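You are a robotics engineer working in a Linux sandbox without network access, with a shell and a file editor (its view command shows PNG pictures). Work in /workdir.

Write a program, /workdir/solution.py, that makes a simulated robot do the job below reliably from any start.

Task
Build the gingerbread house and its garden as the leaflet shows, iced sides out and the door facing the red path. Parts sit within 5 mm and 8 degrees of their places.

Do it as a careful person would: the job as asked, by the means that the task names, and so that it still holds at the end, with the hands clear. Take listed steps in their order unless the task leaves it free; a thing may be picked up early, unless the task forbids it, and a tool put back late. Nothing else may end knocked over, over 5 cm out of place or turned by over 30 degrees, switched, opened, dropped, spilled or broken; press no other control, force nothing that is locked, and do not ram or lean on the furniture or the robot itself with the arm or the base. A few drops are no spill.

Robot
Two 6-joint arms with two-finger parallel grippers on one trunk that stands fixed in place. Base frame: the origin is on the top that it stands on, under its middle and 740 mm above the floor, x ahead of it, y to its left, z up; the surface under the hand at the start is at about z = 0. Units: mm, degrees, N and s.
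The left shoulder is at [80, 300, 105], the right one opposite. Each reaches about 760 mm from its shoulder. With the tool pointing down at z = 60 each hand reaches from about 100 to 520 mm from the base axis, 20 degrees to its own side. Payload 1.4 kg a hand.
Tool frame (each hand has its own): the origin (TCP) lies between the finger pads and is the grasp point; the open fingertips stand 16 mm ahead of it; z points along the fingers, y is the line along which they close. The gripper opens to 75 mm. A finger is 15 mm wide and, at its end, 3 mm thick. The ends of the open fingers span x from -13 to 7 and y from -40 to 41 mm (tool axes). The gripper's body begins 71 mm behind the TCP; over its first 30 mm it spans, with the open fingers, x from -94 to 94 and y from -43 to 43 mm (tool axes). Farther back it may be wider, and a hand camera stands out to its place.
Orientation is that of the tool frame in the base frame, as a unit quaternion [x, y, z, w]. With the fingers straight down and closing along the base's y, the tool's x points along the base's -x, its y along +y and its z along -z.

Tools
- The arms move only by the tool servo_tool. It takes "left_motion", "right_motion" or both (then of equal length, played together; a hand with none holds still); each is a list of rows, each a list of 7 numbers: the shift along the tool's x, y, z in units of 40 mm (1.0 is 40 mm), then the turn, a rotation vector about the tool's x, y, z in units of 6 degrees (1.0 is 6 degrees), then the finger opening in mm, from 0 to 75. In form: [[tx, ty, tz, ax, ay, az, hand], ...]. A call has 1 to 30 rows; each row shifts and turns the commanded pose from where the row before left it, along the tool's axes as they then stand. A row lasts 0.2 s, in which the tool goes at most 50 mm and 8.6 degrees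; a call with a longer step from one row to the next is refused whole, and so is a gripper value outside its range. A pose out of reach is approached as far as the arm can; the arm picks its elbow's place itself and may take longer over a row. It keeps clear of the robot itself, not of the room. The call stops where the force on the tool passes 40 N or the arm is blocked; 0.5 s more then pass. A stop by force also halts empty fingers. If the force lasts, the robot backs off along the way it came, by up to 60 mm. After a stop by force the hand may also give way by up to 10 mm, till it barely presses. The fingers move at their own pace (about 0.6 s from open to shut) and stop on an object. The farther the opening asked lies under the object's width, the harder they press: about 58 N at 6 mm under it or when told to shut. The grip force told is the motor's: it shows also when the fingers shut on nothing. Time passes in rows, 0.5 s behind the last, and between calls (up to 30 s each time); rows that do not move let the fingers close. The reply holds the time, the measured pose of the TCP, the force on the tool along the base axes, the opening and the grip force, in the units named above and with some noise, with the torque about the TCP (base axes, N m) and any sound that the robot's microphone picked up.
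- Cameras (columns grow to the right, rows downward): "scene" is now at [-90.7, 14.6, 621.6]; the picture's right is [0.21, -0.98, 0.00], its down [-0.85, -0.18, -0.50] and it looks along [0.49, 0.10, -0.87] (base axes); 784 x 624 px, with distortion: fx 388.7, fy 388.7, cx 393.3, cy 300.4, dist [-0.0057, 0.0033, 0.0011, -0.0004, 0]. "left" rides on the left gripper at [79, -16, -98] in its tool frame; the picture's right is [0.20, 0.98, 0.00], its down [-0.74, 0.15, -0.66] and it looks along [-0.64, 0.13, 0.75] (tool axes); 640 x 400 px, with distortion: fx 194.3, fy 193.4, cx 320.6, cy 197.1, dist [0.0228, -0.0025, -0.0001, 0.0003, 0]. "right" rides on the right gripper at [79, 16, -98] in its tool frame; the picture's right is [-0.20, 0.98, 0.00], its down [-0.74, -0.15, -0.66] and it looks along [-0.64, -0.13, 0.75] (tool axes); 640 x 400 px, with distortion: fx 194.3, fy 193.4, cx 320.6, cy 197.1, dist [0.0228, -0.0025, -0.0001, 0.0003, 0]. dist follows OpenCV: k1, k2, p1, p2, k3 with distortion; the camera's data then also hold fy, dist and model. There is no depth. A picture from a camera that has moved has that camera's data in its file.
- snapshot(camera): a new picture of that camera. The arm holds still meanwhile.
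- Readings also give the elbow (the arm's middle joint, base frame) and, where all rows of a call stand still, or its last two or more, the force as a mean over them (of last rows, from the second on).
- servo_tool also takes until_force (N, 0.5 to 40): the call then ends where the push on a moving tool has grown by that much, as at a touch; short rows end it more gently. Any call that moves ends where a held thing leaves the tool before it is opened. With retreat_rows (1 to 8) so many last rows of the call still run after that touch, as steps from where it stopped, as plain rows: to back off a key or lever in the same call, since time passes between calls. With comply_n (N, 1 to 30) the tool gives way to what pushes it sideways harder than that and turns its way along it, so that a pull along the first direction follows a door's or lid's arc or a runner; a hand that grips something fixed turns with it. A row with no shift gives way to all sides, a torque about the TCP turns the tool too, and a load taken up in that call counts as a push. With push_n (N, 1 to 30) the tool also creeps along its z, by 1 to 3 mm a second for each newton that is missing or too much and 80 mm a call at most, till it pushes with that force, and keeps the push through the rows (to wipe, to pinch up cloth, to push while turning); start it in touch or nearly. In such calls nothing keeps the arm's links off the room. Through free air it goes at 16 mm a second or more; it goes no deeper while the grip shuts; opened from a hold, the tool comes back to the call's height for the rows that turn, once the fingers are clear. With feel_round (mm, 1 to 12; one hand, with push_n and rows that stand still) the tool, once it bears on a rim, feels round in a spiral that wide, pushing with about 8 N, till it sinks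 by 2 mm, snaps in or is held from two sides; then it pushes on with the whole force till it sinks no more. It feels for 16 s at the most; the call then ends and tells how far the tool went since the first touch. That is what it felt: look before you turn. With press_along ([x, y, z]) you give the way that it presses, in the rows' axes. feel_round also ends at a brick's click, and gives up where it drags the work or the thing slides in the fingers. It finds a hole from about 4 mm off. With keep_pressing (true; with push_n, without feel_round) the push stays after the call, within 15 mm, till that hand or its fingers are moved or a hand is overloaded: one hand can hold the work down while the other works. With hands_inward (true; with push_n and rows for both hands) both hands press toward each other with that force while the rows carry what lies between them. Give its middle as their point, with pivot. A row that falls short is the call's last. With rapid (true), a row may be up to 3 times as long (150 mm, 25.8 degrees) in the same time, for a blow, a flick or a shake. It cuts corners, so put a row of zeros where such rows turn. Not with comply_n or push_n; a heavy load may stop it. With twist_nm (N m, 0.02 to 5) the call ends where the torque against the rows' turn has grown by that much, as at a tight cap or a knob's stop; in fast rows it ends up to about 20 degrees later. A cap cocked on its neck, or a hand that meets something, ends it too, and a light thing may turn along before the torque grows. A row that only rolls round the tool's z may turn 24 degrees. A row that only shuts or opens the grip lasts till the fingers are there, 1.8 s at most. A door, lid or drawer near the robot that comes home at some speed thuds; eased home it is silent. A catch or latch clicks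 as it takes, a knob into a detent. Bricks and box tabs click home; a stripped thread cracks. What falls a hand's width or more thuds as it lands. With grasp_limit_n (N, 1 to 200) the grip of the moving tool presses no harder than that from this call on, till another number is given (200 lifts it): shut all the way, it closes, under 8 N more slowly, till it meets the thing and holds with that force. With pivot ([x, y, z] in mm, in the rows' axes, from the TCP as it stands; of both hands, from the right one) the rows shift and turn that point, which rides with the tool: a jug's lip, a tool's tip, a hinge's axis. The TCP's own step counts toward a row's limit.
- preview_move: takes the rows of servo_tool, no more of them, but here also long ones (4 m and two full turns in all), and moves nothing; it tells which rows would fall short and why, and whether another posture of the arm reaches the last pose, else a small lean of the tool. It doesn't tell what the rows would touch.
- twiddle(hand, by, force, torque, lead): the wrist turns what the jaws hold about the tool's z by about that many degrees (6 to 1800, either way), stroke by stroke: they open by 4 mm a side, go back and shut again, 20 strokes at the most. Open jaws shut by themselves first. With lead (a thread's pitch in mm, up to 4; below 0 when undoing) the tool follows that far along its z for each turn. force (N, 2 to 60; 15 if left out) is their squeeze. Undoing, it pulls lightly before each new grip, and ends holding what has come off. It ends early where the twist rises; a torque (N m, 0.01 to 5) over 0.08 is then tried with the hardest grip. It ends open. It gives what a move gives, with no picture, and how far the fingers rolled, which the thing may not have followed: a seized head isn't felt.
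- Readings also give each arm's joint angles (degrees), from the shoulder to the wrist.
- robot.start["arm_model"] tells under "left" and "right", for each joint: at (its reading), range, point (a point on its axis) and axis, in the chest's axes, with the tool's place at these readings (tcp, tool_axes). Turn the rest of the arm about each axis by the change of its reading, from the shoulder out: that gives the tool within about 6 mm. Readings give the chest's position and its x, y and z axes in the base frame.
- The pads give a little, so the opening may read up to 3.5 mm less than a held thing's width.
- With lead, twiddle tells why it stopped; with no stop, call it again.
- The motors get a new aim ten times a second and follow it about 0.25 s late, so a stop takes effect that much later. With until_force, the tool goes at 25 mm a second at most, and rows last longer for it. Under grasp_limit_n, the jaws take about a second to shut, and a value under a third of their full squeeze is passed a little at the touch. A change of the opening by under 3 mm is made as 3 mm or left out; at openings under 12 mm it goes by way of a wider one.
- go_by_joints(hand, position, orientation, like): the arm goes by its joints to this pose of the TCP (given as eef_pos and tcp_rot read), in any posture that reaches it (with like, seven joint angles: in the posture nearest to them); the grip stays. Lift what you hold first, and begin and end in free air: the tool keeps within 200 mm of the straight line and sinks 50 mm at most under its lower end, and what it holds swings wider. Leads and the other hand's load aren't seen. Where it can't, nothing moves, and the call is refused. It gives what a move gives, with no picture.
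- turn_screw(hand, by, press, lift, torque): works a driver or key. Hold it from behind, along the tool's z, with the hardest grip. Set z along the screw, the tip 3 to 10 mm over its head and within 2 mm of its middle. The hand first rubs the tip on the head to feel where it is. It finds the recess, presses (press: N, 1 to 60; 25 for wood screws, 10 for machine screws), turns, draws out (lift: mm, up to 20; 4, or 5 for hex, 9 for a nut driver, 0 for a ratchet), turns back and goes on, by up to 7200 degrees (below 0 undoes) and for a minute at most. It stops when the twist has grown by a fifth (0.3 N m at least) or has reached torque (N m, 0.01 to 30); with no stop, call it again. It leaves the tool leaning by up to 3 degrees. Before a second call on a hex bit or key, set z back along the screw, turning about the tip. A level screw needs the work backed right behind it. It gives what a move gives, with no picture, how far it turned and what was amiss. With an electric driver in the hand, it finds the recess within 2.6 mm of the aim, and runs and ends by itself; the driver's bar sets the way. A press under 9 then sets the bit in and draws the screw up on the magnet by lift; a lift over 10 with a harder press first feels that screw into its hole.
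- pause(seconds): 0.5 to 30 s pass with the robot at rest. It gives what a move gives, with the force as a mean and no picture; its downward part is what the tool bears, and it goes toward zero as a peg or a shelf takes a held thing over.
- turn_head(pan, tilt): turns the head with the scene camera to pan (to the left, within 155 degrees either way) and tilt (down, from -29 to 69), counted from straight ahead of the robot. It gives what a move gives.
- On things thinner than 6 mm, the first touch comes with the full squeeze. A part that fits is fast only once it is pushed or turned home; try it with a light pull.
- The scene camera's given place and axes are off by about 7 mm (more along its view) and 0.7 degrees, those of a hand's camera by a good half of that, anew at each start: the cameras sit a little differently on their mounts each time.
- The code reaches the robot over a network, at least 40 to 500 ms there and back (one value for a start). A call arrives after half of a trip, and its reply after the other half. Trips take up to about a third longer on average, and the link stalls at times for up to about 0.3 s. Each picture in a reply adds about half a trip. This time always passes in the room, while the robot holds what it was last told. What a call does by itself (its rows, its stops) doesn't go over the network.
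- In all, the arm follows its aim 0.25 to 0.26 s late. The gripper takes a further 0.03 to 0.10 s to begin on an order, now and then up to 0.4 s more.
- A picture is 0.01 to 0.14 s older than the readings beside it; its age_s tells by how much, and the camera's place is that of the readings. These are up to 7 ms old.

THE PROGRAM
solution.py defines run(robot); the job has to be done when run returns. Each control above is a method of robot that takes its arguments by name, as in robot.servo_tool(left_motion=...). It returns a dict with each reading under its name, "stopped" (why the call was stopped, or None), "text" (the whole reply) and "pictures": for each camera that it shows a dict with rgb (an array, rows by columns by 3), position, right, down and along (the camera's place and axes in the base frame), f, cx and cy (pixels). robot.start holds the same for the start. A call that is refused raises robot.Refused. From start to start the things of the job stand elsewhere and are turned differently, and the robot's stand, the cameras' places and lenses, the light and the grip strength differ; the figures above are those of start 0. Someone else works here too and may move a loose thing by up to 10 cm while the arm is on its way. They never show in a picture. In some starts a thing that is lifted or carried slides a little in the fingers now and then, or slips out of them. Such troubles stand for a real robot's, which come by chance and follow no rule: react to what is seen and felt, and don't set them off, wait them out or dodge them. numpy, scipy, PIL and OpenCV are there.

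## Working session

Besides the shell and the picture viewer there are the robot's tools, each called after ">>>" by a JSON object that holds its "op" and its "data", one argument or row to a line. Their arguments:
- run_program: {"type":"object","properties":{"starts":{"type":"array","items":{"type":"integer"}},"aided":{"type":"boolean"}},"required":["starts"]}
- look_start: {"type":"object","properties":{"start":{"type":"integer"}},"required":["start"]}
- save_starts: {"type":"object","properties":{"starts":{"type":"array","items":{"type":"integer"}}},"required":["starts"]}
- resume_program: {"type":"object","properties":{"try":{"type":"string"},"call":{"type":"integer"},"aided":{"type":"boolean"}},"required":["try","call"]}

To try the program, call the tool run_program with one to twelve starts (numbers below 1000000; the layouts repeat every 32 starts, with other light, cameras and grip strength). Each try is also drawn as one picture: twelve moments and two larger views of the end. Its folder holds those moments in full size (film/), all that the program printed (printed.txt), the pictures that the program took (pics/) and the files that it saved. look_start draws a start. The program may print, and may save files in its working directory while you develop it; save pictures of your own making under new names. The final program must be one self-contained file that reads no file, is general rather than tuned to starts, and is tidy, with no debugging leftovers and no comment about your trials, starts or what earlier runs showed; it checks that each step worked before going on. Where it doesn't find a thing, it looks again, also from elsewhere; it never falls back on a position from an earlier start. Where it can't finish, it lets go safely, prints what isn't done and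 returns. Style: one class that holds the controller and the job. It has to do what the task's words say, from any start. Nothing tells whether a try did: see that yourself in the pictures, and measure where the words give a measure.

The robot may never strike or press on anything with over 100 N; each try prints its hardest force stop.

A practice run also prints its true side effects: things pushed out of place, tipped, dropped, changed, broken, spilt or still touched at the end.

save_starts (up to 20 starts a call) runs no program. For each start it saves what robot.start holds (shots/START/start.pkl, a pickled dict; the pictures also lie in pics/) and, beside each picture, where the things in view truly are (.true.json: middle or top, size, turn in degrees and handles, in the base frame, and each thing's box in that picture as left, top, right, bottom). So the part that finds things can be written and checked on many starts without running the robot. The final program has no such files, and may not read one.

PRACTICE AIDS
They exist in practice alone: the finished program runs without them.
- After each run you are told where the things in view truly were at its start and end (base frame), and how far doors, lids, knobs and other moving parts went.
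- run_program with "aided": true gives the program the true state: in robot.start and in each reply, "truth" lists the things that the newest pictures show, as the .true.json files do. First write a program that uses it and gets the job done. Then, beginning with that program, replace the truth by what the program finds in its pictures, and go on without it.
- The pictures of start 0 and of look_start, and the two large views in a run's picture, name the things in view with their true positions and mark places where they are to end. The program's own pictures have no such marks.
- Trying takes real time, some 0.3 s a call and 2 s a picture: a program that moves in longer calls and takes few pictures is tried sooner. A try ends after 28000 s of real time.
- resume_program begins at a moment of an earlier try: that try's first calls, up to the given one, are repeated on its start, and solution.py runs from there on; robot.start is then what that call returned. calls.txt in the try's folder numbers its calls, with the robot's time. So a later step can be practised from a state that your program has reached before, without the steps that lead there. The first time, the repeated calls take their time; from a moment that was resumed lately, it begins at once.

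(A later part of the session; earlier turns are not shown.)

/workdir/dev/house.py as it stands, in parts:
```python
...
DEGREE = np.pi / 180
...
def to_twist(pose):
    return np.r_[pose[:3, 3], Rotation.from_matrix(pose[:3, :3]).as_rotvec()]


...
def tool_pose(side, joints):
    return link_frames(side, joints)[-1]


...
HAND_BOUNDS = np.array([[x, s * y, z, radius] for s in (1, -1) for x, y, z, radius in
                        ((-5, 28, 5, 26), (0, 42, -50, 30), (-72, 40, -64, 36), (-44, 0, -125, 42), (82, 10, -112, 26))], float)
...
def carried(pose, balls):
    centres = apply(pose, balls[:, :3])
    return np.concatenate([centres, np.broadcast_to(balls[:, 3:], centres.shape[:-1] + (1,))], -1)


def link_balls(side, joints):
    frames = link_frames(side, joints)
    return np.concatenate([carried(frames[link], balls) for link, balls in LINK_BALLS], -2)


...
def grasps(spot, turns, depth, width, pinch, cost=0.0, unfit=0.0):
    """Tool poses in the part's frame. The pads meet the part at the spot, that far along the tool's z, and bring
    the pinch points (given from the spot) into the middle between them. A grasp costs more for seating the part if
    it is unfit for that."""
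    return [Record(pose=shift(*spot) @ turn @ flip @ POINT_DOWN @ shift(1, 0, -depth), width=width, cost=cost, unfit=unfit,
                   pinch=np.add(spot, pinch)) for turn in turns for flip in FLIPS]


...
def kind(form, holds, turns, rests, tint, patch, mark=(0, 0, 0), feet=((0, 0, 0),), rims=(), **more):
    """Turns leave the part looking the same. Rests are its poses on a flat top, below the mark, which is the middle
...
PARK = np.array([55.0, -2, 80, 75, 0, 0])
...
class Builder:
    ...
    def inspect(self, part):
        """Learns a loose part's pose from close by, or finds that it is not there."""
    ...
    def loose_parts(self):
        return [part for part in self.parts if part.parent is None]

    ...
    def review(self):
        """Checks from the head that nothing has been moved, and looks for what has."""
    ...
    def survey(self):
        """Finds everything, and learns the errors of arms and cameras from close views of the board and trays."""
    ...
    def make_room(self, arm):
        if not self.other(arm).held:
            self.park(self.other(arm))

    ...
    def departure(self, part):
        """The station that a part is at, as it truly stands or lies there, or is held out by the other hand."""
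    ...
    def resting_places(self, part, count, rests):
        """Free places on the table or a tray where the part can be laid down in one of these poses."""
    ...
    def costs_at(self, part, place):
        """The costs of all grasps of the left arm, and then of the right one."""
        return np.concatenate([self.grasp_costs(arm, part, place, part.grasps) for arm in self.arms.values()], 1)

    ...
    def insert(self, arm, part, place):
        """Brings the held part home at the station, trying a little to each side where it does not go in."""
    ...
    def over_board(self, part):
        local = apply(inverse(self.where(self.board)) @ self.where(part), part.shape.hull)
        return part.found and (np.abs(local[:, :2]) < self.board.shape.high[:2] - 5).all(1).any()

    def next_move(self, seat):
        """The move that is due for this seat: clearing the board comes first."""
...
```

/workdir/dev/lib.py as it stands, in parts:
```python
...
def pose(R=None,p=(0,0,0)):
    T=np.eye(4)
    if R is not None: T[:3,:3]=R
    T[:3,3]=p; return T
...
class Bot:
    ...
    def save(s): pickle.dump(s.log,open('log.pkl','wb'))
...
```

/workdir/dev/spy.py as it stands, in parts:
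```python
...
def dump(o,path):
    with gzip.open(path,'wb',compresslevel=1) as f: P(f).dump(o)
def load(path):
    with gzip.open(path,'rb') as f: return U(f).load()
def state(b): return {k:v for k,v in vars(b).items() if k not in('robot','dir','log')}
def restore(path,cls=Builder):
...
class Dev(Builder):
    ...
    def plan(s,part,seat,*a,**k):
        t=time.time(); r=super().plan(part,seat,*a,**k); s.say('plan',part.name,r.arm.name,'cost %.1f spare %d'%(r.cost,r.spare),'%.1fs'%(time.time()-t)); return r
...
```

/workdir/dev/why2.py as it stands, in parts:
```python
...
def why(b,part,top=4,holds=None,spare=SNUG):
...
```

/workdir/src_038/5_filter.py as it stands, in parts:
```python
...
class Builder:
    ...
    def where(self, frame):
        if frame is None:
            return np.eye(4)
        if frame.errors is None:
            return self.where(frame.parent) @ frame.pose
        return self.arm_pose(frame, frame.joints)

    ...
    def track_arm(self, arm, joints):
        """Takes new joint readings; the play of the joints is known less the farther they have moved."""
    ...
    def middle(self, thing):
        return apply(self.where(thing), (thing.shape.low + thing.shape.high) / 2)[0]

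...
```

>>> {"op": "run_program", "data": {
  "starts": [266,298,330],
  "aided": true
}}

```text
start 266: the program ran to its end; ended at 191 s after 107 calls; force stops 0; side effects: none; picture: runs/040_start266/film.png
truly, at the start (base frame, mm): snow board middle [339.0, 171.0, 9.0], turned -103.0 degrees; front gable middle [401.0, 570.0, 68.0], turned -2.0 degrees; side wall middle [397.0, 443.0, 40.0], turned -2.0 degrees; roof panel middle [231.0, 152.0, 31.0], turned -153.0 degrees; lower tree half middle [457.0, -39.0, 39.0], turned 0.0 degrees; upper tree half middle [457.0, -167.0, 45.0], turned 0.0 degrees; garden fence middle [381.0, -39.0, 27.0], turned 0.0 degrees; back gable middle [399.0, 507.0, 68.0], turned -2.0 degrees; side wall middle [394.0, 379.0, 40.0], turned -2.0 degrees; roof panel middle [206.0, 601.0, 29.0], turned -154.0 degrees; lower tree half middle [457.0, -103.0, 39.0], turned 0.0 degrees; upper tree half middle [457.0, -231.0, 45.0], turned 0.0 degrees; garden fence middle [381.0, -103.0, 27.0], turned 0.0 degrees; gingerbread man middle [381.0, -167.0, 37.0], turned 0.0 degrees; candy stick middle [235.0, -135.0, 26.0], turned -90.0 degrees; red lollipop middle [577.0, -153.0, 8.0], turned 81.0 degrees
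truly, at the end (base frame, mm): snow board middle [339.0, 171.0, 9.0], turned -103.0 degrees; front gable middle [401.0, 570.0, 68.0], turned -2.0 degrees; side wall middle [397.0, 443.0, 40.0], turned -2.0 degrees; roof panel middle [136.0, -47.0, 13.0], turned 178.0 degrees; lower tree half middle [457.0, -39.0, 39.0], turned 0.0 degrees; upper tree half middle [457.0, -167.0, 45.0], turned 0.0 degrees; garden fence middle [381.0, -39.0, 27.0], turned 0.0 degrees; back gable middle [399.0, 507.0, 68.0], turned -2.0 degrees; side wall middle [394.0, 379.0, 40.0], turned -2.0 degrees; roof panel middle [206.0, 601.0, 29.0], turned -154.0 degrees; lower tree half middle [457.0, -103.0, 39.0], turned 0.0 degrees; upper tree half middle [457.0, -231.0, 45.0], turned 0.0 degrees; garden fence middle [381.0, -103.0, 27.0], turned 0.0 degrees; gingerbread man middle [381.0, -167.0, 37.0], turned 0.0 degrees; candy stick middle [235.0, -135.0, 26.0], turned -90.0 degrees; red lollipop middle [577.0, -153.0, 8.0], turned 81.0 degrees
LOG /workdir/logs/01025023_16598
Giving up: 
Giving up: 
Not in place: left wall, right wall, back gable, front gable, orange lollipop, red lollipop, green gumdrop, purple gumdrop, yellow gumdrop, left roof panel, right roof panel, candy stick, left lower tree half, right lower tree half, left upper tree half, right upper tree half, left fence, right fence, gingerbread man
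EMPTY ['left wall', 'right wall', 'back gable', 'front gable', 'orange lollipop', 'red lollipop', 'green gumdrop', 'purple gumdrop', 'yellow gumdrop', 'left roof panel', 'right roof panel', 'candy stick', 'left lower tree half', 'right lower tree half', 'left upper tree half', 'right upper tree half', 'left fence', 'right fence', 'gingerbread man'] real 221

start 298: the program ran to its end; ended at 192 s after 107 calls; force stops 0; side effects: none; picture: runs/040_start298/film.png
truly, at the start (base frame, mm): snow board middle [339.0, 171.0, 9.0], turned -103.0 degrees; front gable middle [401.0, 570.0, 68.0], turned -2.0 degrees; side wall middle [397.0, 443.0, 40.0], turned -2.0 degrees; roof panel middle [231.0, 152.0, 31.0], turned -153.0 degrees; lower tree half middle [457.0, -39.0, 39.0], turned 0.0 degrees; upper tree half middle [457.0, -167.0, 45.0], turned 0.0 degrees; garden fence middle [381.0, -39.0, 27.0], turned 0.0 degrees; back gable middle [399.0, 507.0, 68.0], turned -2.0 degrees; side wall middle [394.0, 379.0, 40.0], turned -2.0 degrees; roof panel middle [206.0, 601.0, 29.0], turned -154.0 degrees; lower tree half middle [457.0, -103.0, 39.0], turned 0.0 degrees; upper tree half middle [457.0, -231.0, 45.0], turned 0.0 degrees; garden fence middle [381.0, -103.0, 27.0], turned 0.0 degrees; gingerbread man middle [381.0, -167.0, 37.0], turned 0.0 degrees; candy stick middle [235.0, -135.0, 26.0], turned -90.0 degrees; red lollipop middle [577.0, -153.0, 8.0], turned 81.0 degrees
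truly, at the end (base frame, mm): snow board middle [339.0, 171.0, 9.0], turned -103.0 degrees; front gable middle [401.0, 570.0, 68.0], turned -2.0 degrees; side wall middle [397.0, 443.0, 40.0], turned -2.0 degrees; roof panel middle [231.0, 152.0, 31.0], turned -153.0 degrees; lower tree half middle [457.0, -39.0, 39.0], turned 0.0 degrees; upper tree half middle [457.0, -167.0, 45.0], turned 0.0 degrees; garden fence middle [381.0, -39.0, 27.0], turned 0.0 degrees; back gable middle [399.0, 507.0, 68.0], turned -2.0 degrees; roof panel middle [206.0, 601.0, 29.0], turned -154.0 degrees; lower tree half middle [457.0, -103.0, 39.0], turned 0.0 degrees; upper tree half middle [457.0, -231.0, 45.0], turned 0.0 degrees; garden fence middle [381.0, -103.0, 27.0], turned 0.0 degrees; gingerbread man middle [381.0, -167.0, 37.0], turned 0.0 degrees; candy stick middle [235.0, -135.0, 26.0], turned -90.0 degrees; red lollipop middle [577.0, -153.0, 8.0], turned 81.0 degrees; orange lollipop middle [312.0, -356.0, 8.0], turned 81.0 degrees
LOG /workdir/logs/01025024_16606
Giving up: 
Giving up: 
Not in place: left wall, right wall, back gable, front gable, orange lollipop, red lollipop, green gumdrop, purple gumdrop, yellow gumdrop, left roof panel, right roof panel, candy stick, left lower tree half, right lower tree half, left upper tree half, right upper tree half, left fence, right fence, gingerbread man
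EMPTY ['left wall', 'right wall', 'back gable', 'front gable', 'orange lollipop', 'red lollipop', 'green gumdrop', 'purple gumdrop', 'yellow gumdrop', 'left roof panel', 'right roof panel', 'candy stick', 'left lower tree half', 'right lower tree half', 'left upper tree half', 'right upper tree half', 'left fence', 'right fence', 'gingerbread man'] real 206

start 330: the program ran to its end; ended at 191 s after 107 calls; force stops 0; side effects: none; picture: runs/040_start330/film.png
truly, at the start (base frame, mm): snow board middle [339.0, 171.0, 9.0], turned -103.0 degrees; front gable middle [401.0, 570.0, 68.0], turned -2.0 degrees; side wall middle [397.0, 443.0, 40.0], turned -2.0 degrees; roof panel middle [231.0, 152.0, 31.0], turned -153.0 degrees; lower tree half middle [457.0, -39.0, 39.0], turned 0.0 degrees; upper tree half middle [457.0, -167.0, 45.0], turned 0.0 degrees; garden fence middle [381.0, -39.0, 27.0], turned 0.0 degrees; back gable middle [399.0, 507.0, 68.0], turned -2.0 degrees; side wall middle [394.0, 379.0, 40.0], turned -2.0 degrees; roof panel middle [206.0, 601.0, 29.0], turned -154.0 degrees; lower tree half middle [457.0, -103.0, 39.0], turned 0.0 degrees; upper tree half middle [457.0, -231.0, 45.0], turned 0.0 degrees; garden fence middle [381.0, -103.0, 27.0], turned 0.0 degrees; gingerbread man middle [381.0, -167.0, 37.0], turned 0.0 degrees; candy stick middle [235.0, -135.0, 26.0], turned -90.0 degrees; red lollipop middle [577.0, -153.0, 8.0], turned 81.0 degrees
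truly, at the end (base frame, mm): snow board middle [339.0, 171.0, 9.0], turned -103.0 degrees; front gable middle [401.0, 570.0, 68.0], turned -2.0 degrees; side wall middle [397.0, 443.0, 40.0], turned -2.0 degrees; roof panel middle [134.0, 60.0, 13.0], turned -143.0 degrees; lower tree half middle [457.0, -39.0, 39.0], turned 0.0 degrees; upper tree half middle [457.0, -167.0, 45.0], turned 0.0 degrees; garden fence middle [381.0, -39.0, 27.0], turned 0.0 degrees; back gable middle [399.0, 507.0, 68.0], turned -2.0 degrees; side wall middle [394.0, 379.0, 40.0], turned -2.0 degrees; roof panel middle [206.0, 601.0, 29.0], turned -154.0 degrees; lower tree half middle [457.0, -103.0, 39.0], turned 0.0 degrees; upper tree half middle [457.0, -231.0, 45.0], turned 0.0 degrees; garden fence middle [381.0, -103.0, 27.0], turned 0.0 degrees; gingerbread man middle [381.0, -167.0, 37.0], turned 0.0 degrees; candy stick middle [235.0, -135.0, 26.0], turned -90.0 degrees; red lollipop middle [577.0, -153.0, 8.0], turned 81.0 degrees
LOG /workdir/logs/01025024_16614
Giving up: 
Giving up: 
Not in place: left wall, right wall, back gable, front gable, orange lollipop, red lollipop, green gumdrop, purple gumdrop, yellow gumdrop, left roof panel, right roof panel, candy stick, left lower tree half, right lower tree half, left upper tree half, right upper tree half, left fence, right fence, gingerbread man
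EMPTY ['left wall', 'right wall', 'back gable', 'front gable', 'orange lollipop', 'red lollipop', 'green gumdrop', 'purple gumdrop', 'yellow gumdrop', 'left roof panel', 'right roof panel', 'candy stick', 'left lower tree half', 'right lower tree half', 'left upper tree half', 'right upper tree half', 'left fence', 'right fence', 'gingerbread man'] real 217
```

```bash
cd /workdir; cp backup/house_038.py solution.py; cut -c1-230 runs/039_start29/printed.txt | head -48; for l in 16598 16606 16614; do echo == $l; grep -v "^   " logs/*_$l/log.txt; done; grep -n "roof" logs/*_16606/log.txt | head -30
```

```text
taken
J [-94.5  45.2  67.7  75.5 -24.3  70.6] [-55.   -2.2  80.6  74.6   0.3   0.2] gap [31.] [31.]
zero g31 ok
j0 -4 g11 ok
j0 -1 g28 ok
j0 +1 g32 left hand would fall short: row 1, 2 (row 1: the arm would meet the robot's body; short by 3.0 mm and 0.0 degrees; no clear posture reaches the last pose from here; it does with the tool turned by [-7.0, -13.0, -5.0] deg
j0 +4 g33 left hand would fall short: row 1, 2 (row 1: the arm would meet the robot's body; short by 15.0 mm and 2.0 degrees; no clear posture reaches the last pose from here; it does with the tool turned by [-6.0, -13.0, -5.0] de
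j1 -4 g27 ok
j1 -1 g31 ok
j1 +1 g27 ok
j1 +4 g11 ok
j2 -4 g17 ok
j2 -1 g29 ok
j2 +1 g29 ok
j2 +4 g22 ok
j3 -4 g20 left hand would fall short: row 1, 2 (row 1: the arm would meet the robot's body; short by 7.0 mm and 2.0 degrees; no clear posture reaches the last pose from here; it does with the tool turned by [-13.0, -3.0, -6.0] deg
j3 -1 g30 ok
j3 +1 g31 ok
j3 +4 g26 ok
j4 -4 g31 left hand would fall short: row 1, 2 (row 1: the arm would meet the robot's body; short by 6.0 mm and 2.0 degrees; no clear posture reaches the last pose from here; it does with the tool turned by [-7.0, -12.0, -5.0] deg
j4 -1 g31 ok
j4 +1 g31 ok
j4 +4 g31 ok
j5 -4 g31 ok
j5 -1 g31 ok
j5 +1 g31 ok
j5 +4 g31 ok
(10, 0, 0) g32 left hand would fall short: row 1, 2 (row 1: the arm would meet the robot's body; short by 5.0 mm and 0.0 degrees; no clear posture reaches the last pose from here; it does with the tool turned by [-7.0, -12.0, -5.0
(-10, 0, 0) g26 ok
(0, 10, 0) g30 ok
(0, -10, 0) g23 left hand would fall short: row 1, 2 (row 1: the arm would meet the robot's body; short by 5.0 mm and 0.0 degrees; no clear posture reaches the last pose from here; it does with the tool turned by [-7.0, -12.0, -5.
(0, 0, 10) g32 ok
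(0, 0, 40) g22 ok
(30, 0, 0) g33 left hand would fall short: row 1, 2 (row 1: the arm would meet the robot's body; short by 15.0 mm and 0.0 degrees; no clear posture reaches the last pose from here; it does with the tool turned by [-7.0, -12.0, -5.
(0, 30, 0) g15 ok
[[-90.8  44.1  68.   75.5 -23.7  68.9]
 [-86.2  42.6  68.4  75.5 -23.   66.7]
 [-81.4  41.1  68.8  75.5 -22.2  64.4]
 [-76.5  39.5  69.2  75.4 -21.4  62.1]]
park0 g35 left hand would fall short: row 1, 2, 3, 4, 5, 6, 7 (row 1: the arm would meet the robot's body; short by 27.0 mm and 6.0 degrees; another posture of the arm reaches the last pose)
[[-90.8  44.1  68.   75.5 -23.7  68.9]
 [-86.2  42.6  68.4  75.5 -23.   66.7]
 [-81.4  41.1  68.8  75.5 -22.2  64.4]
 [-76.5  39.5  69.2  75.4 -21.4  62.1]]
park15 g35 left hand would fall short: row 1, 2, 3, 4, 5, 6, 7 (row 1: the arm would meet the robot's body; short by 27.0 mm and 6.0 degrees; another posture of the arm reaches the last pose)
[[-92.4  44.6  67.9  75.5 -24.   69.6]
 [-90.   43.8  68.1  75.5 -23.6  68.5]
 [-87.   42.8  68.3  75.5 -23.1  67. ]
== 16598
73 t127 MOVE roof [226.7 157.6  31.4]
82 t142 plan roof left cost 23.6 spare 16 1.6s
102 t181 PUT roof > table [-1.5  2.   2.   0.4  0.2  0.1]
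103 t181 MOVE wall [387.9 451.4  38.6]
103 t181 plan wall left cost 17.9 spare 16 0.2s
107 t191 END real 221 cpu 29
== 16606
102 t185 MOVE roof [225.4 154.   30.8]
107 t190 END real 206 cpu 27
== 16614
72 t128 MOVE roof [224.9 161.2  29.3]
81 t142 plan roof left cost 23.4 spare 16 1.9s
101 t181 PUT roof > table [-0.7  0.   1.5 -0.2  0.3 -0.1]
102 t181 MOVE wall [382.  457.3  39.7]
102 t181 plan wall left cost 17.9 spare 16 0.2s
107 t190 END real 217 cpu 30
8:   9 found roof scene [233.4 153.   31.8]
112:   100 found roof left [195.1 606.7  30.9]
113:102 t185 MOVE roof [225.4 154.   30.8]
116:   105 found roof left [221.8 154.6  32.2]
```

```bash
cd /workdir; python - <<'EOF'
import json,glob,sys
from PIL import Image
W=Image.new('RGB',(1600,1000))
for i,n in enumerate('073_scene 079_left 083_left 087_left 091_left 095_left 099_left 103_left 107_left 110_left 111_scene 122_left'.split()):
    f='runs/038_start266/pics/%s.png'%n; j=json.load(open(f[:-3]+'json')); print(n,[round(x) for x in j['position']],[round(x,2) for x in j['along']])
    W.paste(Image.open(f).resize((400,330 if 'scene' in n else 250)),((i%4)*400,(i//4)*333))
W.save('/tmp/v.png')
sys.path.insert(0,'dev')
from spy import *
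J=np.array([-94.5,45.2,67.7,75.5,-24.3,70.6]); T=tool_pose(1,J); print(T.round(2))
print(carried(T,HAND_BOUNDS)); print(link_balls(1,J)[7:]); print(link_balls(-1,PARK*[-1,1,1,1,1,1])[:4])
EOF
ls logs/*_16598 | tr '\n' ' '
```

```text
073_scene [-87, 26, 629] [0.55, 0.2, -0.81]
079_left [156, 60, 167] [0.69, 0.55, -0.46]
083_left [218, 182, 204] [0.53, -0.0, -0.85]
087_left [141, 31, 163] [0.82, 0.43, -0.38]
091_left [148, 213, 167] [0.73, -0.61, -0.31]
095_left [100, 136, 132] [1.0, -0.07, -0.04]
099_left [184, 190, 165] [0.72, -0.36, -0.59]
103_left [177, 90, 150] [0.74, 0.63, -0.22]
107_left [203, 200, 159] [0.87, -0.08, -0.49]
110_left [216, 208, 164] [0.84, -0.09, -0.54]
111_scene [-87, 26, 629] [0.55, 0.2, -0.81]
122_left [374, 303, 254] [0.52, 0.2, -0.83]
[[   0.9    0.2    0.4  133.7]
 [   0.2   -1.     0.1 -118.6]
 [   0.4   -0.    -0.9   46.9]
 [   0.     0.     0.     1. ]]
[[ 137.8 -146.4   40.2   26. ]
 [ 122.2 -164.5   91.9   30. ]
 [  52.6 -178.6   73.4   36. ]
 [  42.5 -140.1  140.6   42. ]
 [ 160.9 -122.9  183.3   26. ]
 [ 125.1  -91.8   40.3   26. ]
 [ 103.1  -82.7   92.1   30. ]
 [  34.5 -100.7   73.6   36. ]
 [  42.5 -140.1  140.6   42. ]
 [ 156.3 -103.4  183.4   26. ]]
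[[  40.1   46.8  329.1   42. ]
 [  37.5   13.6  315.7   42. ]
 [  34.9  -19.5  302.2   42. ]
 [  32.2  -52.7  288.7   42. ]
 [  29.6  -85.9  275.3   42. ]
 [  27.  -119.1  261.8   42. ]
 [  24.2 -155.   251.    44. ]
 [  24.6 -149.6  214.4   44. ]
 [  25.  -144.2  177.8   44. ]]
[[  70.7 -315.2  145.    42. ]
 [  69.9 -314.2  183.    42. ]
 [  69.1 -313.1  220.9   42. ]
 [  68.4 -312.   258.9   42. ]]
calls.pkl end.gz log.txt m0073.gz m0103.gz p0008.gz p0009.gz p0011.gz p0013.gz p0016.gz p0019.gz p0022.gz p0025.gz p0029.gz p0032.gz p0035.gz p0040.gz p0043.gz p0046.gz p0049.gz p0052.gz p0055.gz p0058.gz p0060.gz p0064.gz p0066.gz p0068.gz p0071.gz p0073.gz p0076.gz p0079.gz p0082.gz p0085.gz p0087.gz p0090.gz p0093.gz p0095.gz p0097.gz p0099.gz p0103.gz s0008.gz s0009.gz s0011.gz s0013.gz s0016.gz s0019.gz s0022.gz s0025.gz s0029.gz s0032.gz s0035.gz s0040.gz s0043.gz s0046.gz s0049.gz s0052.gz s0055.gz s0058.gz s0060.gz s0064.gz s0066.gz s0068.gz s0071.gz s0073.gz s0076.gz s0079.gz s0082.gz s0085.gz s0087.gz s0090.gz s0093.gz s0095.gz s0097.gz s0099.gz s0103.gz 
```

View /tmp/v.png

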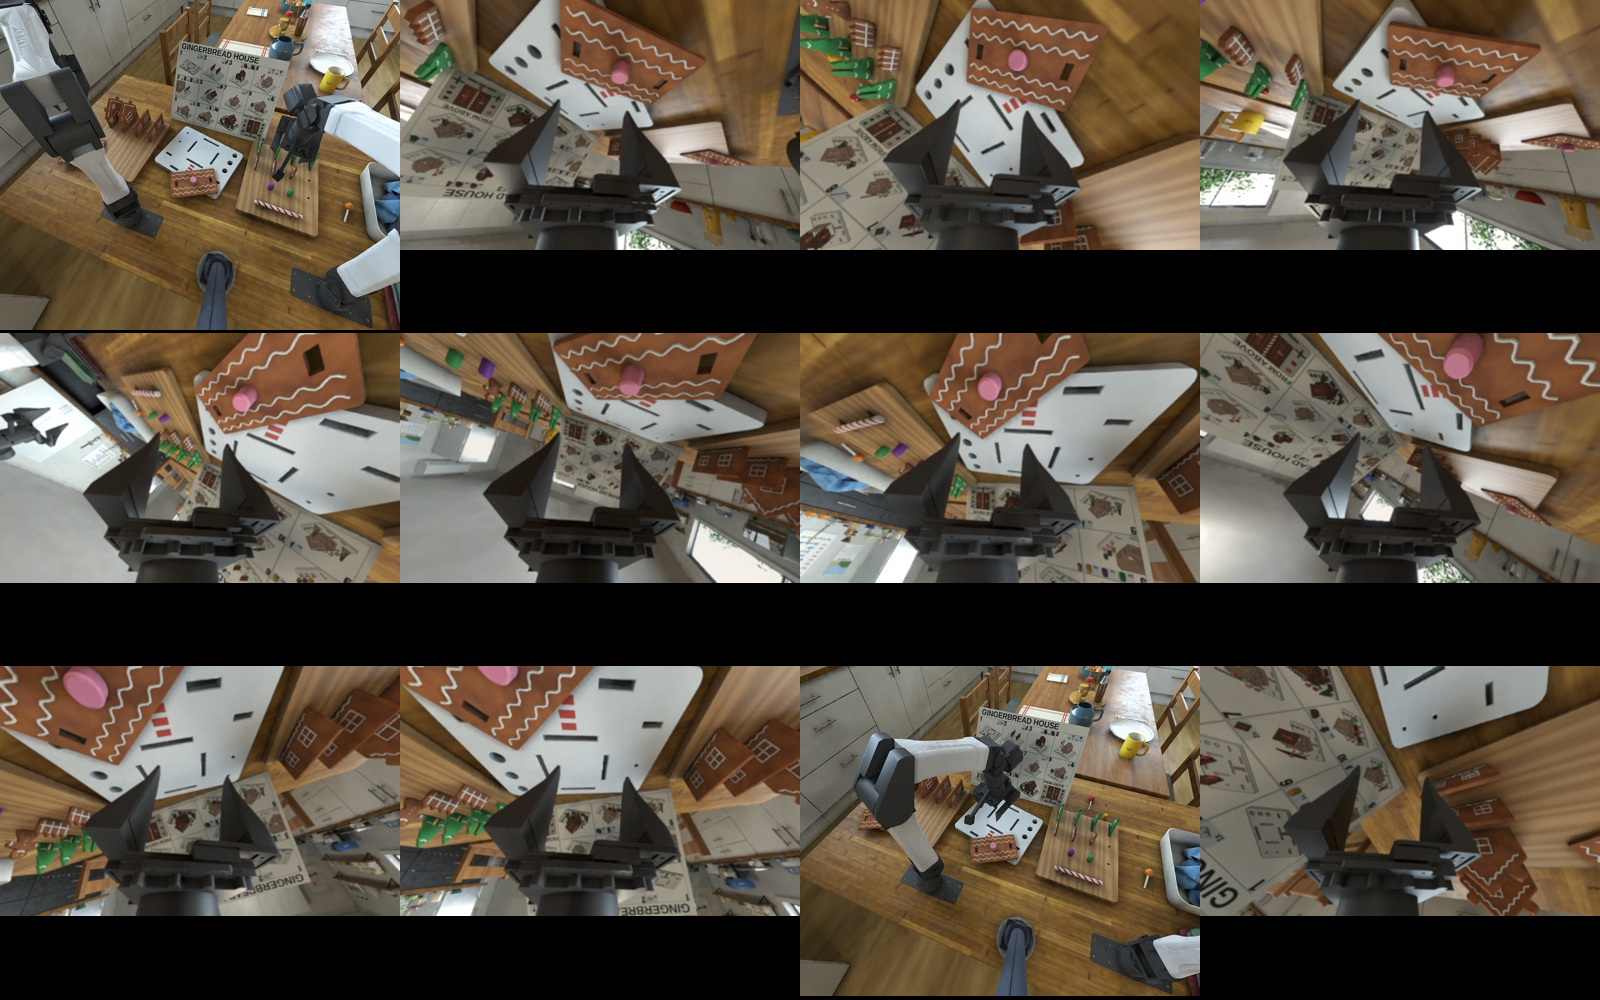

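```bash
cd /workdir; sed -n 89,260p src/5_filter.py; cat runs/038_start266/pics/079_left.json | head -c 700; ls dev
```

```text
        return thing

    def add_part(self, form):
        part = self.add_thing(form, slack=ASTRAY)
        vars(part).update(kind=KINDS[form], grasps=KINDS[form].grasps, station=None, looks=0, setbacks=0, berth=0.0,
                          ghost=False, spare=ROOMY)
        self.parts.append(part)
        return part

    def loosen(self, frame, covariance):
        self.covariance[frame.at, frame.at] += covariance

    def reset(self, frame, parent, pose, covariance):
        """Forgets a thing's pose and takes this one, relative to the parent."""
        frame.parent, frame.pose = parent, pose
        self.covariance[frame.at] = self.covariance[:, frame.at] = 0
        self.loosen(frame, covariance)

    def remap(self, frame, mapping):
        self.covariance[frame.at] = mapping @ self.covariance
        self.covariance[:, frame.at] = self.covariance @ mapping.T

    def attach(self, frame, parent, turn=np.eye(4)):
        """Lets a thing move with another parent from now on; a turn of its symmetry may rename its axes."""
        world = self.where(frame) @ turn
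        self.remap(frame, adjoint(inverse(world)) @ (self.twists(frame) - self.twists(parent)))
        frame.parent, frame.pose, frame.slack = parent, inverse(self.where(parent)) @ world, turned(frame.slack, turn)

    def error_basis(self, arm, joints):
        terms = (np.ones(6), gravity_torques(arm.side, joints), (joints - JOINT_MIDDLE) / 50, np.ones(6))
        return np.hstack([np.diag(term) for term in terms])

    def joint_error(self, arm, joints):
        return self.error_basis(arm, joints) @ arm.errors[:24]

    def arm_pose(self, arm, joints):
        return from_twist(arm.errors[24:]) @ tool_pose(arm.side, joints + self.joint_error(arm, joints))

    def aim(self, arm, pose):
        """The joint readings at which the tool truly has this pose."""
        joints = solve_joints(arm.side, inverse(from_twist(arm.errors[24:])) @ pose)
        return joints - self.joint_error(arm, joints - self.joint_error(arm, joints))

    def where(self, frame):
        if frame is None:
            return np.eye(4)
        if frame.errors is None:
            return self.where(frame.parent) @ frame.pose
        return self.arm_pose(frame, frame.joints)

    def twists(self, frame):
        """How each of the filter's errors moves the frame, as twists in the base frame."""
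        if frame is None:
            return np.zeros((6, len(self.covariance)))
        matrix = self.twists(frame.parent)
        if frame.errors is None:
            matrix[:, frame.at] = adjoint(self.where(frame))
        else:
            by_joint = joint_twists(frame.side, frame.joints) @ self.error_basis(frame, frame.joints)
            matrix[:, frame.at] = np.hstack([by_joint, np.eye(6)])
        return matrix

    def relative_errors(self, frame, reference):
        """How each of the filter's errors moves the frame against the reference, in the frame's axes."""
        return adjoint(inverse(self.where(frame))) @ (self.twists(frame) - self.twists(reference))

    def doubt(self, frame, reference):
        mapping = self.relative_errors(frame, reference)
        return mapping @ self.covariance @ mapping.T + 1e-12 * np.eye(6)

    def correct(self, frame, reference, twist, information):
        """Takes in that the frame is best estimated as off by this twist, with that much new information."""
        shared = self.covariance @ self.relative_errors(frame, reference).T
        prior = self.doubt(frame, reference)
        change = shared @ np.linalg.solve(prior, twist)
        self.covariance -= shared @ np.linalg.solve(np.eye(6) + information @ prior, information) @ shared.T
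        self.covariance = (self.covariance + self.covariance.T) / 2
        for other in self.frames:
            if other.errors is None:
                other.pose = other.pose @ from_twist(change[other.at])
            else:
                other.errors = other.errors + change[other.at]

    def constrain(self, frame, reference, slopes, errors, deviation):
        """Takes in that these errors, which change with the frame's twist by the slopes, are about zero."""
        information = slopes.T @ slopes / deviation ** 2
        total = np.linalg.inv(self.doubt(frame, reference)) + information
        self.correct(frame, reference, np.linalg.solve(total, -slopes.T @ errors / deviation ** 2), information)

    def track_arm(self, arm, joints):
        """Takes new joint readings; the play of the joints is known less the farther they have moved."""
        kept = np.exp(-np.abs(joints - arm.joints).max() / 12)
        play = slice(arm.at.start + 18, arm.at.start + 24)
        self.covariance[play] *= kept
        self.covariance[:, play] *= kept
        self.covariance[play, play] += np.diag((1 - kept ** 2) * JOINT_PLAY ** 2)
        arm.errors[18:24] *= kept
        arm.joints = joints

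    def known(self):
        return [thing for thing in self.things if thing.found]

    def is_held(self, thing):
        return any(arm.held is thing for arm in self.arms.values())

    def middle(self, thing):
        return apply(self.where(thing), (thing.shape.low + thing.shape.high) / 2)[0]

    def ground(self, points):
        """The height of the table, board or tray under each point."""
        heights = np.zeros(points.shape[:-1])
        for top in self.tops:
            pose = self.where(top)
            over = (np.abs(apply(inverse(pose), points)[..., :2]) < top.shape.high[:2]).all(-1)
            heights[over] = pose[2, 3]
        return heights

    # ------------------------------------------------------------ seeing

    def take_view(self, camera):
        picture = self.robot.snapshot(camera=camera.name)["pictures"][camera.name]
        view = make_view(picture, camera)
        if camera is self.scene:
            self.head.pose = picture_pose(picture)
        else:
            arm = camera.parent
            self.track_arm(arm, solve_joints(arm.side, picture_pose(picture) @ inverse(CAMERA_MOUNTS[arm.name])))
            arm.jaws.shape = jaw_shape(arm.width)
            self.observe(view, arm.jaws)
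        return view

    def arm_balls(self, arm):
        hand = carried(self.where(arm), hand_balls(arm.side, arm.width))
        return np.vstack([hand, link_balls(arm.side, arm.joints)])

    def obstruction(self, view, thing, more=()):
        """A test for which points (base frame) are hidden by the robot, other things or more (shape, pose)."""
        eye = self.where(view.camera)[:3, 3]
        balls = np.vstack([POLE_BALLS] + [self.arm_balls(arm) for arm in self.arms.values() if arm.jaws is not thing])
        balls = balls[length(balls[:, :3] - eye) > balls[:, 3] + 45]
        others = [(other.shape, inverse(self.where(other))) for other in self.known() if other is not thing]
        others += [(form, inverse(pose)) for form, pose in more]

        def hidden(points):
            blocked = behind_balls(eye, points, balls)
            for form, local in others:
                blocked |= blocks_sight(form, (local @ np.r_[eye, 1])[:3], apply(local, points), -0.3)
            return blocked | (points[:, 2] < -2)
        return hidden

    def edges_in_sight(self, view, thing):
        """A function from the thing's pose in the camera's frame to those of its edge samples that show. A held
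        thing is narrower along the jaws' way."""
        camera, hidden, form = self.where(view.camera), self.obstruction(view, thing), thing.shape
        for arm in self.arms.values():
            if arm.held is thing:
                squeeze = np.diag([1, min(1, (arm.width + PAD_GIVE) / arm.grasp.width), 1, 1])
                form = shape((form.solids, form.edges), frame=inverse(thing.pose) @ squeeze @ thing.pose)

        def visible(pose):
            edges = facing_edges(view, pose, form.edges, 400)
            edges = edges[~blocks_sight(form, inverse(pose)[:3, 3], edges["point"], 0.6)]
            if thing.name == "candy stick":  # Its stripes blur when it is seen end on.
                edges = edges[np.abs(unit(inverse(pose)[:3, 3] - edges["point"])[:, 2]) < 0.94]
            return edges[~hidden(apply(camera @ pose, edges["point"]))]
        return visible

    def fit(self, view, thing, slack=0.0):
        """Fits the thing's edges to the picture, within what is known of its pose; changes nothing."""
        root = np.linalg.cholesky(self.doubt(thing, view.camera) + slack)
        pose = inverse(self.where(view.camera)) @ self.where(thing)
        strains = [SIZE_DOUBT.get(thing.name.split()[-1], 0.005) * np.eye(3)]
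{"position": [156.2, 60.4, 167.1], "right": [-0.7029, 0.6594, -0.2667], "down": [0.156, 0.5086, 0.8467], "along": [0.694, 0.5535, -0.4604], "f": 194.3, "cx": 320.6, "cy": 197.1, "fy": 193.4, "dist": [0.0228, -0.0025, -0.0001, 0.0003, 0], "model": "radial", "age_s": 0.047}__pycache__
a.txt
a_.py
armba.py
armfit.py
b.txt
ba_board.py
bask.py
bask2.py
bel.py
board_views.pkl
bv_4872.pkl
bv_4886.pkl
bv_4892.pkl
bv_4896.pkl
cal2.py
cal_lolly.py
coll.py
e1.py
e2.py
e3.py
e4.py
e5.py
e6.py
e7.py
e8.py
ed.py
ev.sh
ext.py
fin.py
fitjaw.py
flat.pkl
flat2.pkl
gum.py
house.py
layouts.pkl
lg.sh
lib.py
lol.py
lol2.py
mc.py
mc2.py
mcv.py
mk.py
mos.py
o2.py
ortho.py
par.sh
probe_sc.py
pv_4872.pkl
pv_4886.pkl
pv_4892.pkl
pv_4896.pkl
rd.py
resid.pkl
resid.py
rk.py
roofchk.py
sc.pkl
sc.py
scale.py
scfit.py
sh.py
spy.py
t1.py
t2.py
t3.py
t4.py
t5.py
t6.py
t7.py
t8.py
tri.py
trk.py
viz.py
why.py
why2.py
```

```bash
cd /workdir; sed -n 260,320p src/5_filter.py; cat > dev/replay.py <<'EOF'
# replay.py run_start : feeds an unaided try's pictures to the estimator (survey, then review+inspect of the roof)
from spy import *
import glob
from PIL import Image
class Fake:
    Refused=KeyError
    def __init__(s,d):
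        s.fs=sorted([f for f in glob.glob(d+'/pics/*.png') if '/000_' not in f],key=lambda f:int(f.split('/')[-1].split('_')[0])); s.n=0; s.t=0
        s.start=pickle.load(open(glob.glob('/workdir/shots/*/start.pkl')[0],'rb'))
    def peek(s): return s.fs[0].split('_')[-1][:-4]
    def snapshot(s,camera):
        f=s.fs.pop(0); assert camera in f.split('/')[-1],(camera,f); j=json.load(open(f[:-3]+'json')); j['rgb']=np.array(Image.open(f).convert('RGB')); s.n=int(f.split('/')[-1].split('_')[0])
        return {'pictures':{camera:j}}
class R(Dev):
    def glide(s,*a,**k): pass
    def park(s,arm): s.track_arm(arm,PARK*[arm.side,1,1,1,1,1]); arm.command=arm.joints
    def face(s,arm,*a,**k): s.make_room(arm); return s.robot.peek()==arm.name
    def overview(s,y): return s.take_view(s.scene)
    def take_view(s,camera): return Builder.take_view(s,camera)
def make(d):
    b=R(Fake('/workdir/runs/'+d)); b.log=sys.stdout; b.dir='/tmp'; return b
if __name__=='__main__':
    b=make(sys.argv[1]); b.log=open('/dev/null','w'); b.survey(); b.log=sys.stdout
    for k in range(5):
        b.review(); part,goal,direct=b.next_move(b.seats[0]); dump(state(b),'/tmp/rp%d.gz'%k)
        print('MOVE',part.name,b.middle(part),b.where(part)[:3,:3].round(2).tolist())
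        try:
            b.inspect(part); print('AFTER',b.middle(part),b.where(part)[:3,2]*100,to_twist(b.where(part))[3:]/DEGREE); dump(state(b),'/tmp/rq%d.gz'%k); b.plan(part,goal,direct)
        except Trouble as e: print('TROUBLE',e); part.setbacks+=1
EOF
cd dev; time python replay.py 038_start266 2>&1 | cut -c1-220 | tail -60
```

```text
        strains = [SIZE_DOUBT.get(thing.name.split()[-1], 0.005) * np.eye(3)]
        if self.is_held(thing):
            strains.append(0.015 * np.outer(thing.pose[1, :3], thing.pose[1, :3]))
        if "lollipop" in thing.name:  # One picture does not show how far the stick points toward the camera.
            tipping = np.outer(UP, unit(inverse(pose)[:3, 3] * [1, 1, 0]))
            strains.append(0.3 * (tipping - tipping.T))
        if thing.name == "roof" and pose[2, 3] < 150:
            view = halved(view)
        result = fit_edges(view, pose, root, self.edges_in_sight(view, thing), np.array(strains),
                           thing.name == "candy stick", self.random)
        if result:
            result.slack = slack
        return result

    def accept(self, view, thing, result):
        self.loosen(thing, result.slack)
        information = result.information @ np.linalg.inv(np.eye(6) + FIT_FLOOR @ result.information)
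        self.correct(thing, view.camera, result.twist, information)
        if thing is self.board and view.camera.white is None:
            snow = np.c_[self.random.uniform(-100, 100, (400, 2)), np.zeros(400)]
            snow = apply(inverse(self.where(view.camera)) @ self.where(thing), snow)
            colours = sample(view.image, project(view, snow[in_picture(view, snow)])[None])[0]
            view.camera.white = np.median(colours[colours[:, 2] >= np.percentile(colours[:, 2], 70)], 0)

    def find_ends(self, view, stick):
        """Slides the candy stick along itself in the filter to where its ends fit; its sides do not tell that."""
        pose, best, slide = stick.pose, 0.0, 0.0
        for offset in range(-80, 81, 8):
            stick.pose = pose @ shift(0, 0, offset)
            result = self.fit(view, stick, spread((0.5, 0.5, 3), 0.5))
            if result and result.quality > SEEN_WELL and result.evidence + 5 * (offset == 0) > best:
                best, slide = result.evidence + 5 * (offset == 0), offset + result.twist[2]
        stick.pose = pose @ shift(0, 0, slide * (abs(slide) > 2))
        self.loosen(stick, spread((0, 0, min(abs(slide), 3)), 0))

    def observe(self, view, thing):
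        """Updates the thing from the picture. True if it was seen, False if it is missing, None if out of sight."""
        if thing.name == "candy stick":
            self.find_ends(view, thing)
        result = self.fit(view, thing)
        if result is None:
            return None
        slid = thing.slack is not None and self.fit(view, thing, thing.slack)
        if slid and slid.evidence > result.evidence + 3 + 0.04 * len(result.edges):
            result = slid
        if result.quality > SEEN_WELL:
            self.accept(view, thing, result)
        return bool(result.quality > SEEN_WELL)

    def look(self, camera, *things):
        """Takes a picture and updates the things from it in turn; tells what was seen of the last."""
        view = self.take_view(camera)
        return [self.observe(view, thing) for thing in things if thing and thing.found][-1]

MOVE roof [225.4 153.3  32. ] [[-0.89, 0.46, 0.0], [-0.46, -0.89, 0.0], [0.0, 0.0, 1.0]]
   79 see left jaws True ['n145 q0.73 e48'] d [-0. -0.  0. -0. -0. -0.] sd [0.1 0.1 0.2 0.1 0.1 0.1]
   79 found roof left [224.7 151.7  30.7]
   83 see left jaws True ['n145 q0.89 e70'] d [ 0. -0.  0. -0.  0. -0.] sd [0.1 0.1 0.2 0.1 0.1 0.1]
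   83 see left roof True ['n303 q0.76 e105', 'n304 q0.75 e105'] d [ 0.  -1.1 -0.  -0.3 -0.  -0. ] sd [0.1 0.2 0.7 0.2 0.3 0.2]
   87 see left jaws True ['n145 q0.75 e50'] d [-0. -0. -0. -0. -0.  0.] sd [0.1 0.1 0.2 0.1 0.1 0.1]
   87 see left roof True ['n333 q0.74 e106', 'n334 q0.74 e107'] d [ 0.3  1.   0.1  0.2 -0.  -0.1] sd [0.5 0.2 0.5 0.2 0.2 0.2]
AFTER [224.5 152.   30.8] [  0.5   0.1 100. ] [  -0.4    0.  -152.3]
TROUBLE no way to take the roof to its place
MOVE roof [224.5 152.   30.8] [[-0.89, 0.46, 0.0], [-0.46, -0.89, 0.0], [0.0, -0.0, 1.0]]
   91 see left jaws True ['n145 q0.81 e59'] d [-0. -0. -0.  0.  0. -0.] sd [0.1 0.1 0.2 0.1 0.1 0.1]
   91 see left roof True ['n196 q0.81 e80', 'n199 q0.82 e83'] d [ 0.1 -0.3  0.1 -0.1 -0.  -0.1] sd [0.2 0.3 0.5 0.2 0.2 0.2]
AFTER [224.3 152.2  30.9] [  0.5   0.  100. ] [  -0.4    0.1 -152.4]
TROUBLE no way to take the roof to its place
MOVE roof [224.3 152.2  30.9] [[-0.89, 0.46, 0.01], [-0.46, -0.89, 0.0], [0.0, -0.0, 1.0]]
   95 see left jaws True ['n145 q0.84 e64'] d [ 0.  0.  0. -0.  0. -0.] sd [0.1 0.1 0.2 0.1 0.1 0.1]
   95 see left roof True ['n202 q0.84 e88', 'n199 q0.86 e91'] d [-0.1 -0.6 -0.2 -0.2  0.   0.1] sd [0.4 0.3 0.4 0.2 0.2 0.2]
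AFTER [224.2 152.3  30.9] [  0.6  -0.1 100. ] [  -0.4    0.2 -152.3]
TROUBLE no way to take the roof to its place
MOVE roof [224.2 152.3  30.9] [[-0.89, 0.46, 0.01], [-0.46, -0.89, -0.0], [0.0, -0.0, 1.0]]
   99 see left jaws True ['n145 q0.82 e60'] d [ 0. -0. -0. -0. -0. -0.] sd [0.1 0.1 0.2 0.1 0.1 0.1]
   99 see left roof True ['n193 q0.83 e81', 'n192 q0.84 e83'] d [-0.9 -0.4 -0.2 -0.   0.1  0.1] sd [0.2 0.3 0.4 0.2 0.2 0.2]
AFTER [224.3 152.5  30.9] [  0.5  -0.1 100. ] [  -0.4    0.2 -152.3]
TROUBLE no way to take the roof to its place
MOVE roof [266.5 180.5  20.2] [[-0.44, -0.77, 0.45], [0.9, -0.4, 0.19], [0.04, 0.49, 0.87]]
   103 see left jaws True ['n145 q0.68 e41'] d [-0.  0.  0.  0.  0. -0.] sd [0.  0.1 0.1 0.1 0.1 0.1]
   107 see left jaws True ['n145 q0.82 e61'] d [-0. -0. -0. -0. -0.  0.] sd [0.  0.1 0.1 0.1 0.1 0.1]
TROUBLE the roof is not where it was seen
real	0m28.335s
user	0m40.363s
sys	0m0.597s
```

```bash
cd /workdir/dev; cat > /tmp/w.py <<'EOF'
import sys; sys.path.insert(0,'/workdir/dev')
from why2 import *
for f in ['/tmp/rq0.gz',glob.glob('/workdir/logs/*_16598')[0]+'/s0085.gz']:
    b=restore(f); b.robot=None
    p=[p for p in b.parts if p.name=='roof' and b.over_board(p)][0]; print(b.middle(p),[ (q.name,q.found) for q in b.loose_parts()])
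    for p.spare in (ROOMY,SNUG):
        c=b.costs_at(p,b.departure(p)); print(p.spare,np.isfinite(c).sum(),np.sort(c.ravel())[:8], c.shape)
        for k in np.argsort(c.ravel())[:8]:
            t,g=np.unravel_index(k,c.shape); print('   ',t,g,c[t,g],p.grasps[g%len(p.grasps)].unfit,p.grasps[g%len(p.grasps)].cost)
    why(b,p)
    pl=b.resting_places(p,50,p.kind.rests); print(len(pl))
    cs=np.array([b.costs_at(p,x).min(0) for x in pl]); print(np.isfinite(cs+c.min(0)).any(1).sum())
    for x,cc in zip(pl,cs): print(x.pose[:3,3],'%.0f'%(to_twist(x.pose)[5]/DEGREE),np.isfinite(cc).sum(),'%.0f'%(cc+c.min(0)).min(),end=' | ')
    print()
EOF
python /tmp/w.py; grep -n "LEAST_GAP\|LEAST_ROOM\|def cramped" -A1 ../src/[1-5]*.py | head -30
```

```text
[224.5 152.   30.8] [('roof', True), ('roof', True), ('red lollipop', True), ('orange lollipop', True), ('yellow gumdrop', True)]
16.0 0 [inf inf inf inf inf inf inf inf] (2, 240)
    0 0 inf inf 0.0
    0 1 inf inf 0.0
    0 2 inf inf 0.0
    0 3 inf inf 0.0
    0 4 inf inf 0.0
    0 5 inf inf 0.0
    0 6 inf inf 0.0
    0 7 inf inf 0.0
8.0 0 [inf inf inf inf inf inf inf inf] (2, 240)
    0 0 inf inf 0.0
    0 1 inf inf 0.0
    0 2 inf inf 0.0
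    0 3 inf inf 0.0
    0 4 inf inf 0.0
    0 5 inf inf 0.0
    0 6 inf inf 0.0
    0 7 inf inf 0.0
    left 162 162
       roof20 -4.4 itself 3.2 leaflet0 8.0 | z [-0.4 -0.2 -0.9] y [-0.5  0.9  0. ] J [-18.  17. 115.  70.  21. -41.]
       roof20 -4.4 itself 3.2 leaflet0 8.0 | z [-0.4 -0.2 -0.9] y [-0.5  0.9  0. ] J [-18.  17. 115.  70.  21. -41.]
       roof20 -4.7 itself 2.7 leaflet0 8.0 | z [-0.3 -0.4 -0.9] y [ 0.8 -0.5 -0. ] J [-28.  -8. 131.  60.  30.  94.]
       roof20 -4.7 itself 2.7 leaflet0 8.0 | z [-0.3 -0.4 -0.9] y [ 0.8 -0.5 -0. ] J [-28.  -8. 131.  60.  30.  94.]
    right 80 66
       roof20 -5.0 itself 3.2 leaflet0 8.0 | z [-0.2  0.2 -1. ] y [ 0.7  0.7 -0. ] J [ 60.  41.  71.  64. -15. 108.]
       roof20 -5.0 itself 3.2 leaflet0 8.0 | z [-0.2  0.2 -1. ] y [ 0.7  0.7 -0. ] J [ 60.  41.  71.  64. -15. 108.]
       roof20 -5.1 itself 2.9 leaflet0 8.0 | z [ 0.1  0.2 -1. ] y [-0.8  0.5  0. ] J [70. 45. 59. 61.  3. 12.]
       roof20 -5.1 itself 2.9 leaflet0 8.0 | z [ 0.1  0.2 -1. ] y [-0.8  0.5  0. ] J [70. 45. 59. 61.  3. 12.]
10
0
[236.9 456.7  22. ] -168 112 inf | [94.7 69.8  6. ] -133 92 inf | [129.9  72.5   6. ] 6 158 inf | [105.7 122.4   6. ] 107 148 inf | [258.3 448.6  22. ] 170 104 inf | [123.7  61.4   6. ] -180 146 inf | [ 96.9 122.7   6. ] 78 146 inf | [121.5 -78.2   6. ] 175 158 inf | [163.7 195.4   6. ] -20 22 inf | [240.7 468.4  22. ] 18 108 inf | 
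[226.7 156.4  31.8] [('roof', True), ('roof', True), ('red lollipop', True), ('orange lollipop', True), ('yellow gumdrop', True)]
16.0 224 [3.6 3.6 3.6 3.6 3.6 3.6 3.6 3.6] (2, 240)
    0 14 3.614777725556899 2 0.0
    1 15 3.614777725556899 2 0.0
    1 17 3.6147900667727395 25 0.0
    0 16 3.6147900667727395 25 0.0
    0 12 3.6149888044509506 0 0.0
    1 13 3.6149888044509506 0 0.0
    0 18 3.6150700679573387 inf 0.0
    1 19 3.6150700679573395 inf 0.0
8.0 224 [3.5 3.5 3.5 3.5 3.5 3.5 3.5 3.5] (2, 240)
    0 14 3.5122473885954237 2 0.0
    1 15 3.5122473885954237 2 0.0
    1 17 3.512259729811265 25 0.0
    0 16 3.512259729811265 25 0.0
    0 12 3.512458467489476 0 0.0
    1 13 3.512458467489476 0 0.0
    1 19 3.512539730995864 inf 0.0
    0 18 3.512539730995864 inf 0.0
    left 162 162
       itself 3.4 leaflet0 8.0 cloths2 8.0 | z [-0.  0. -1.] y [ 0.9  0.5 -0. ] J [-44.   1. 122.  58.   0.  17.]
       itself 3.4 leaflet0 8.0 cloths2 8.0 | z [-0.  0. -1.] y [ 0.5  0.9 -0. ] J [-39.   2. 121.  58.   0.  -8.]
       itself 3.4 leaflet0 8.0 cloths2 8.0 | z [-0.  0. -1.] y [ 1.   0.2 -0. ] J [-46.   0. 123.  58.   0.  30.]
       itself 3.4 leaflet0 8.0 cloths2 8.0 | z [-0.  0. -1.] y [ 0.5  0.9 -0. ] J [-39.   2. 121.  58.   0.  -8.]
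    right 78 62
       itself 3.4 leaflet0 8.0 cloths2 8.0 | z [-0.  0. -1.] y [ 0.7  0.7 -0. ] J [ 65.  48.  55.  77.  -1. 111.]
       itself 3.4 leaflet0 8.0 cloths2 8.0 | z [-0.  0. -1.] y [-0. -1. -0.] J [  75.   49.   52.   78.   -1. -104.]
       itself 3.4 leaflet0 8.0 cloths2 8.0 | z [-0.  0. -1.] y [ 0.7  0.7 -0. ] J [ 65.  48.  55.  77.  -1. 111.]
       itself 3.4 leaflet0 8.0 cloths2 8.0 | z [-0.  0. -1.] y [-0. -1. -0.] J [  75.   49.   52.   78.   -1. -104.]
12
12
[166.9 268.1   6. ] 174 34 11 | [145.6 133.7   6. ] 162 196 7 | [124.4 -29.4   6. ] 179 132 7 | [101.4 110.2   6. ] 85 160 7 | [132.6  42.2   6. ] 165 164 7 | [  94.  -109.5    6. ] -85 150 7 | [135.6 140.    6. ] -31 186 7 | [111.4  30.8   6. ] 4 96 7 | [ 93.2 -98.    6. ] 162 140 7 | [139.8  94.8   6. ] -180 194 7 | [172.1 234.    6. ] -4 98 8 | [132.6  78.3   6. ] -153 180 7 | 
../src/5_filter.py:22:LEAST_ROOM, LEAST_GAP = 1.8, -1.5
../src/5_filter.py-23-SHOULDER, SHOULDER_LAG = np.eye(6)[1], 0.6
--
../src/5_filter.py:27:def cramped(gaps):
../src/5_filter.py-28-    """The cost of having only that much room around the hand."""
../src/5_filter.py:29:    return np.where(gaps > LEAST_GAP, 10 / np.maximum(gaps, 1) + 12 * np.maximum(1 - gaps, 0), np.inf)
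../src/5_filter.py-30-
```

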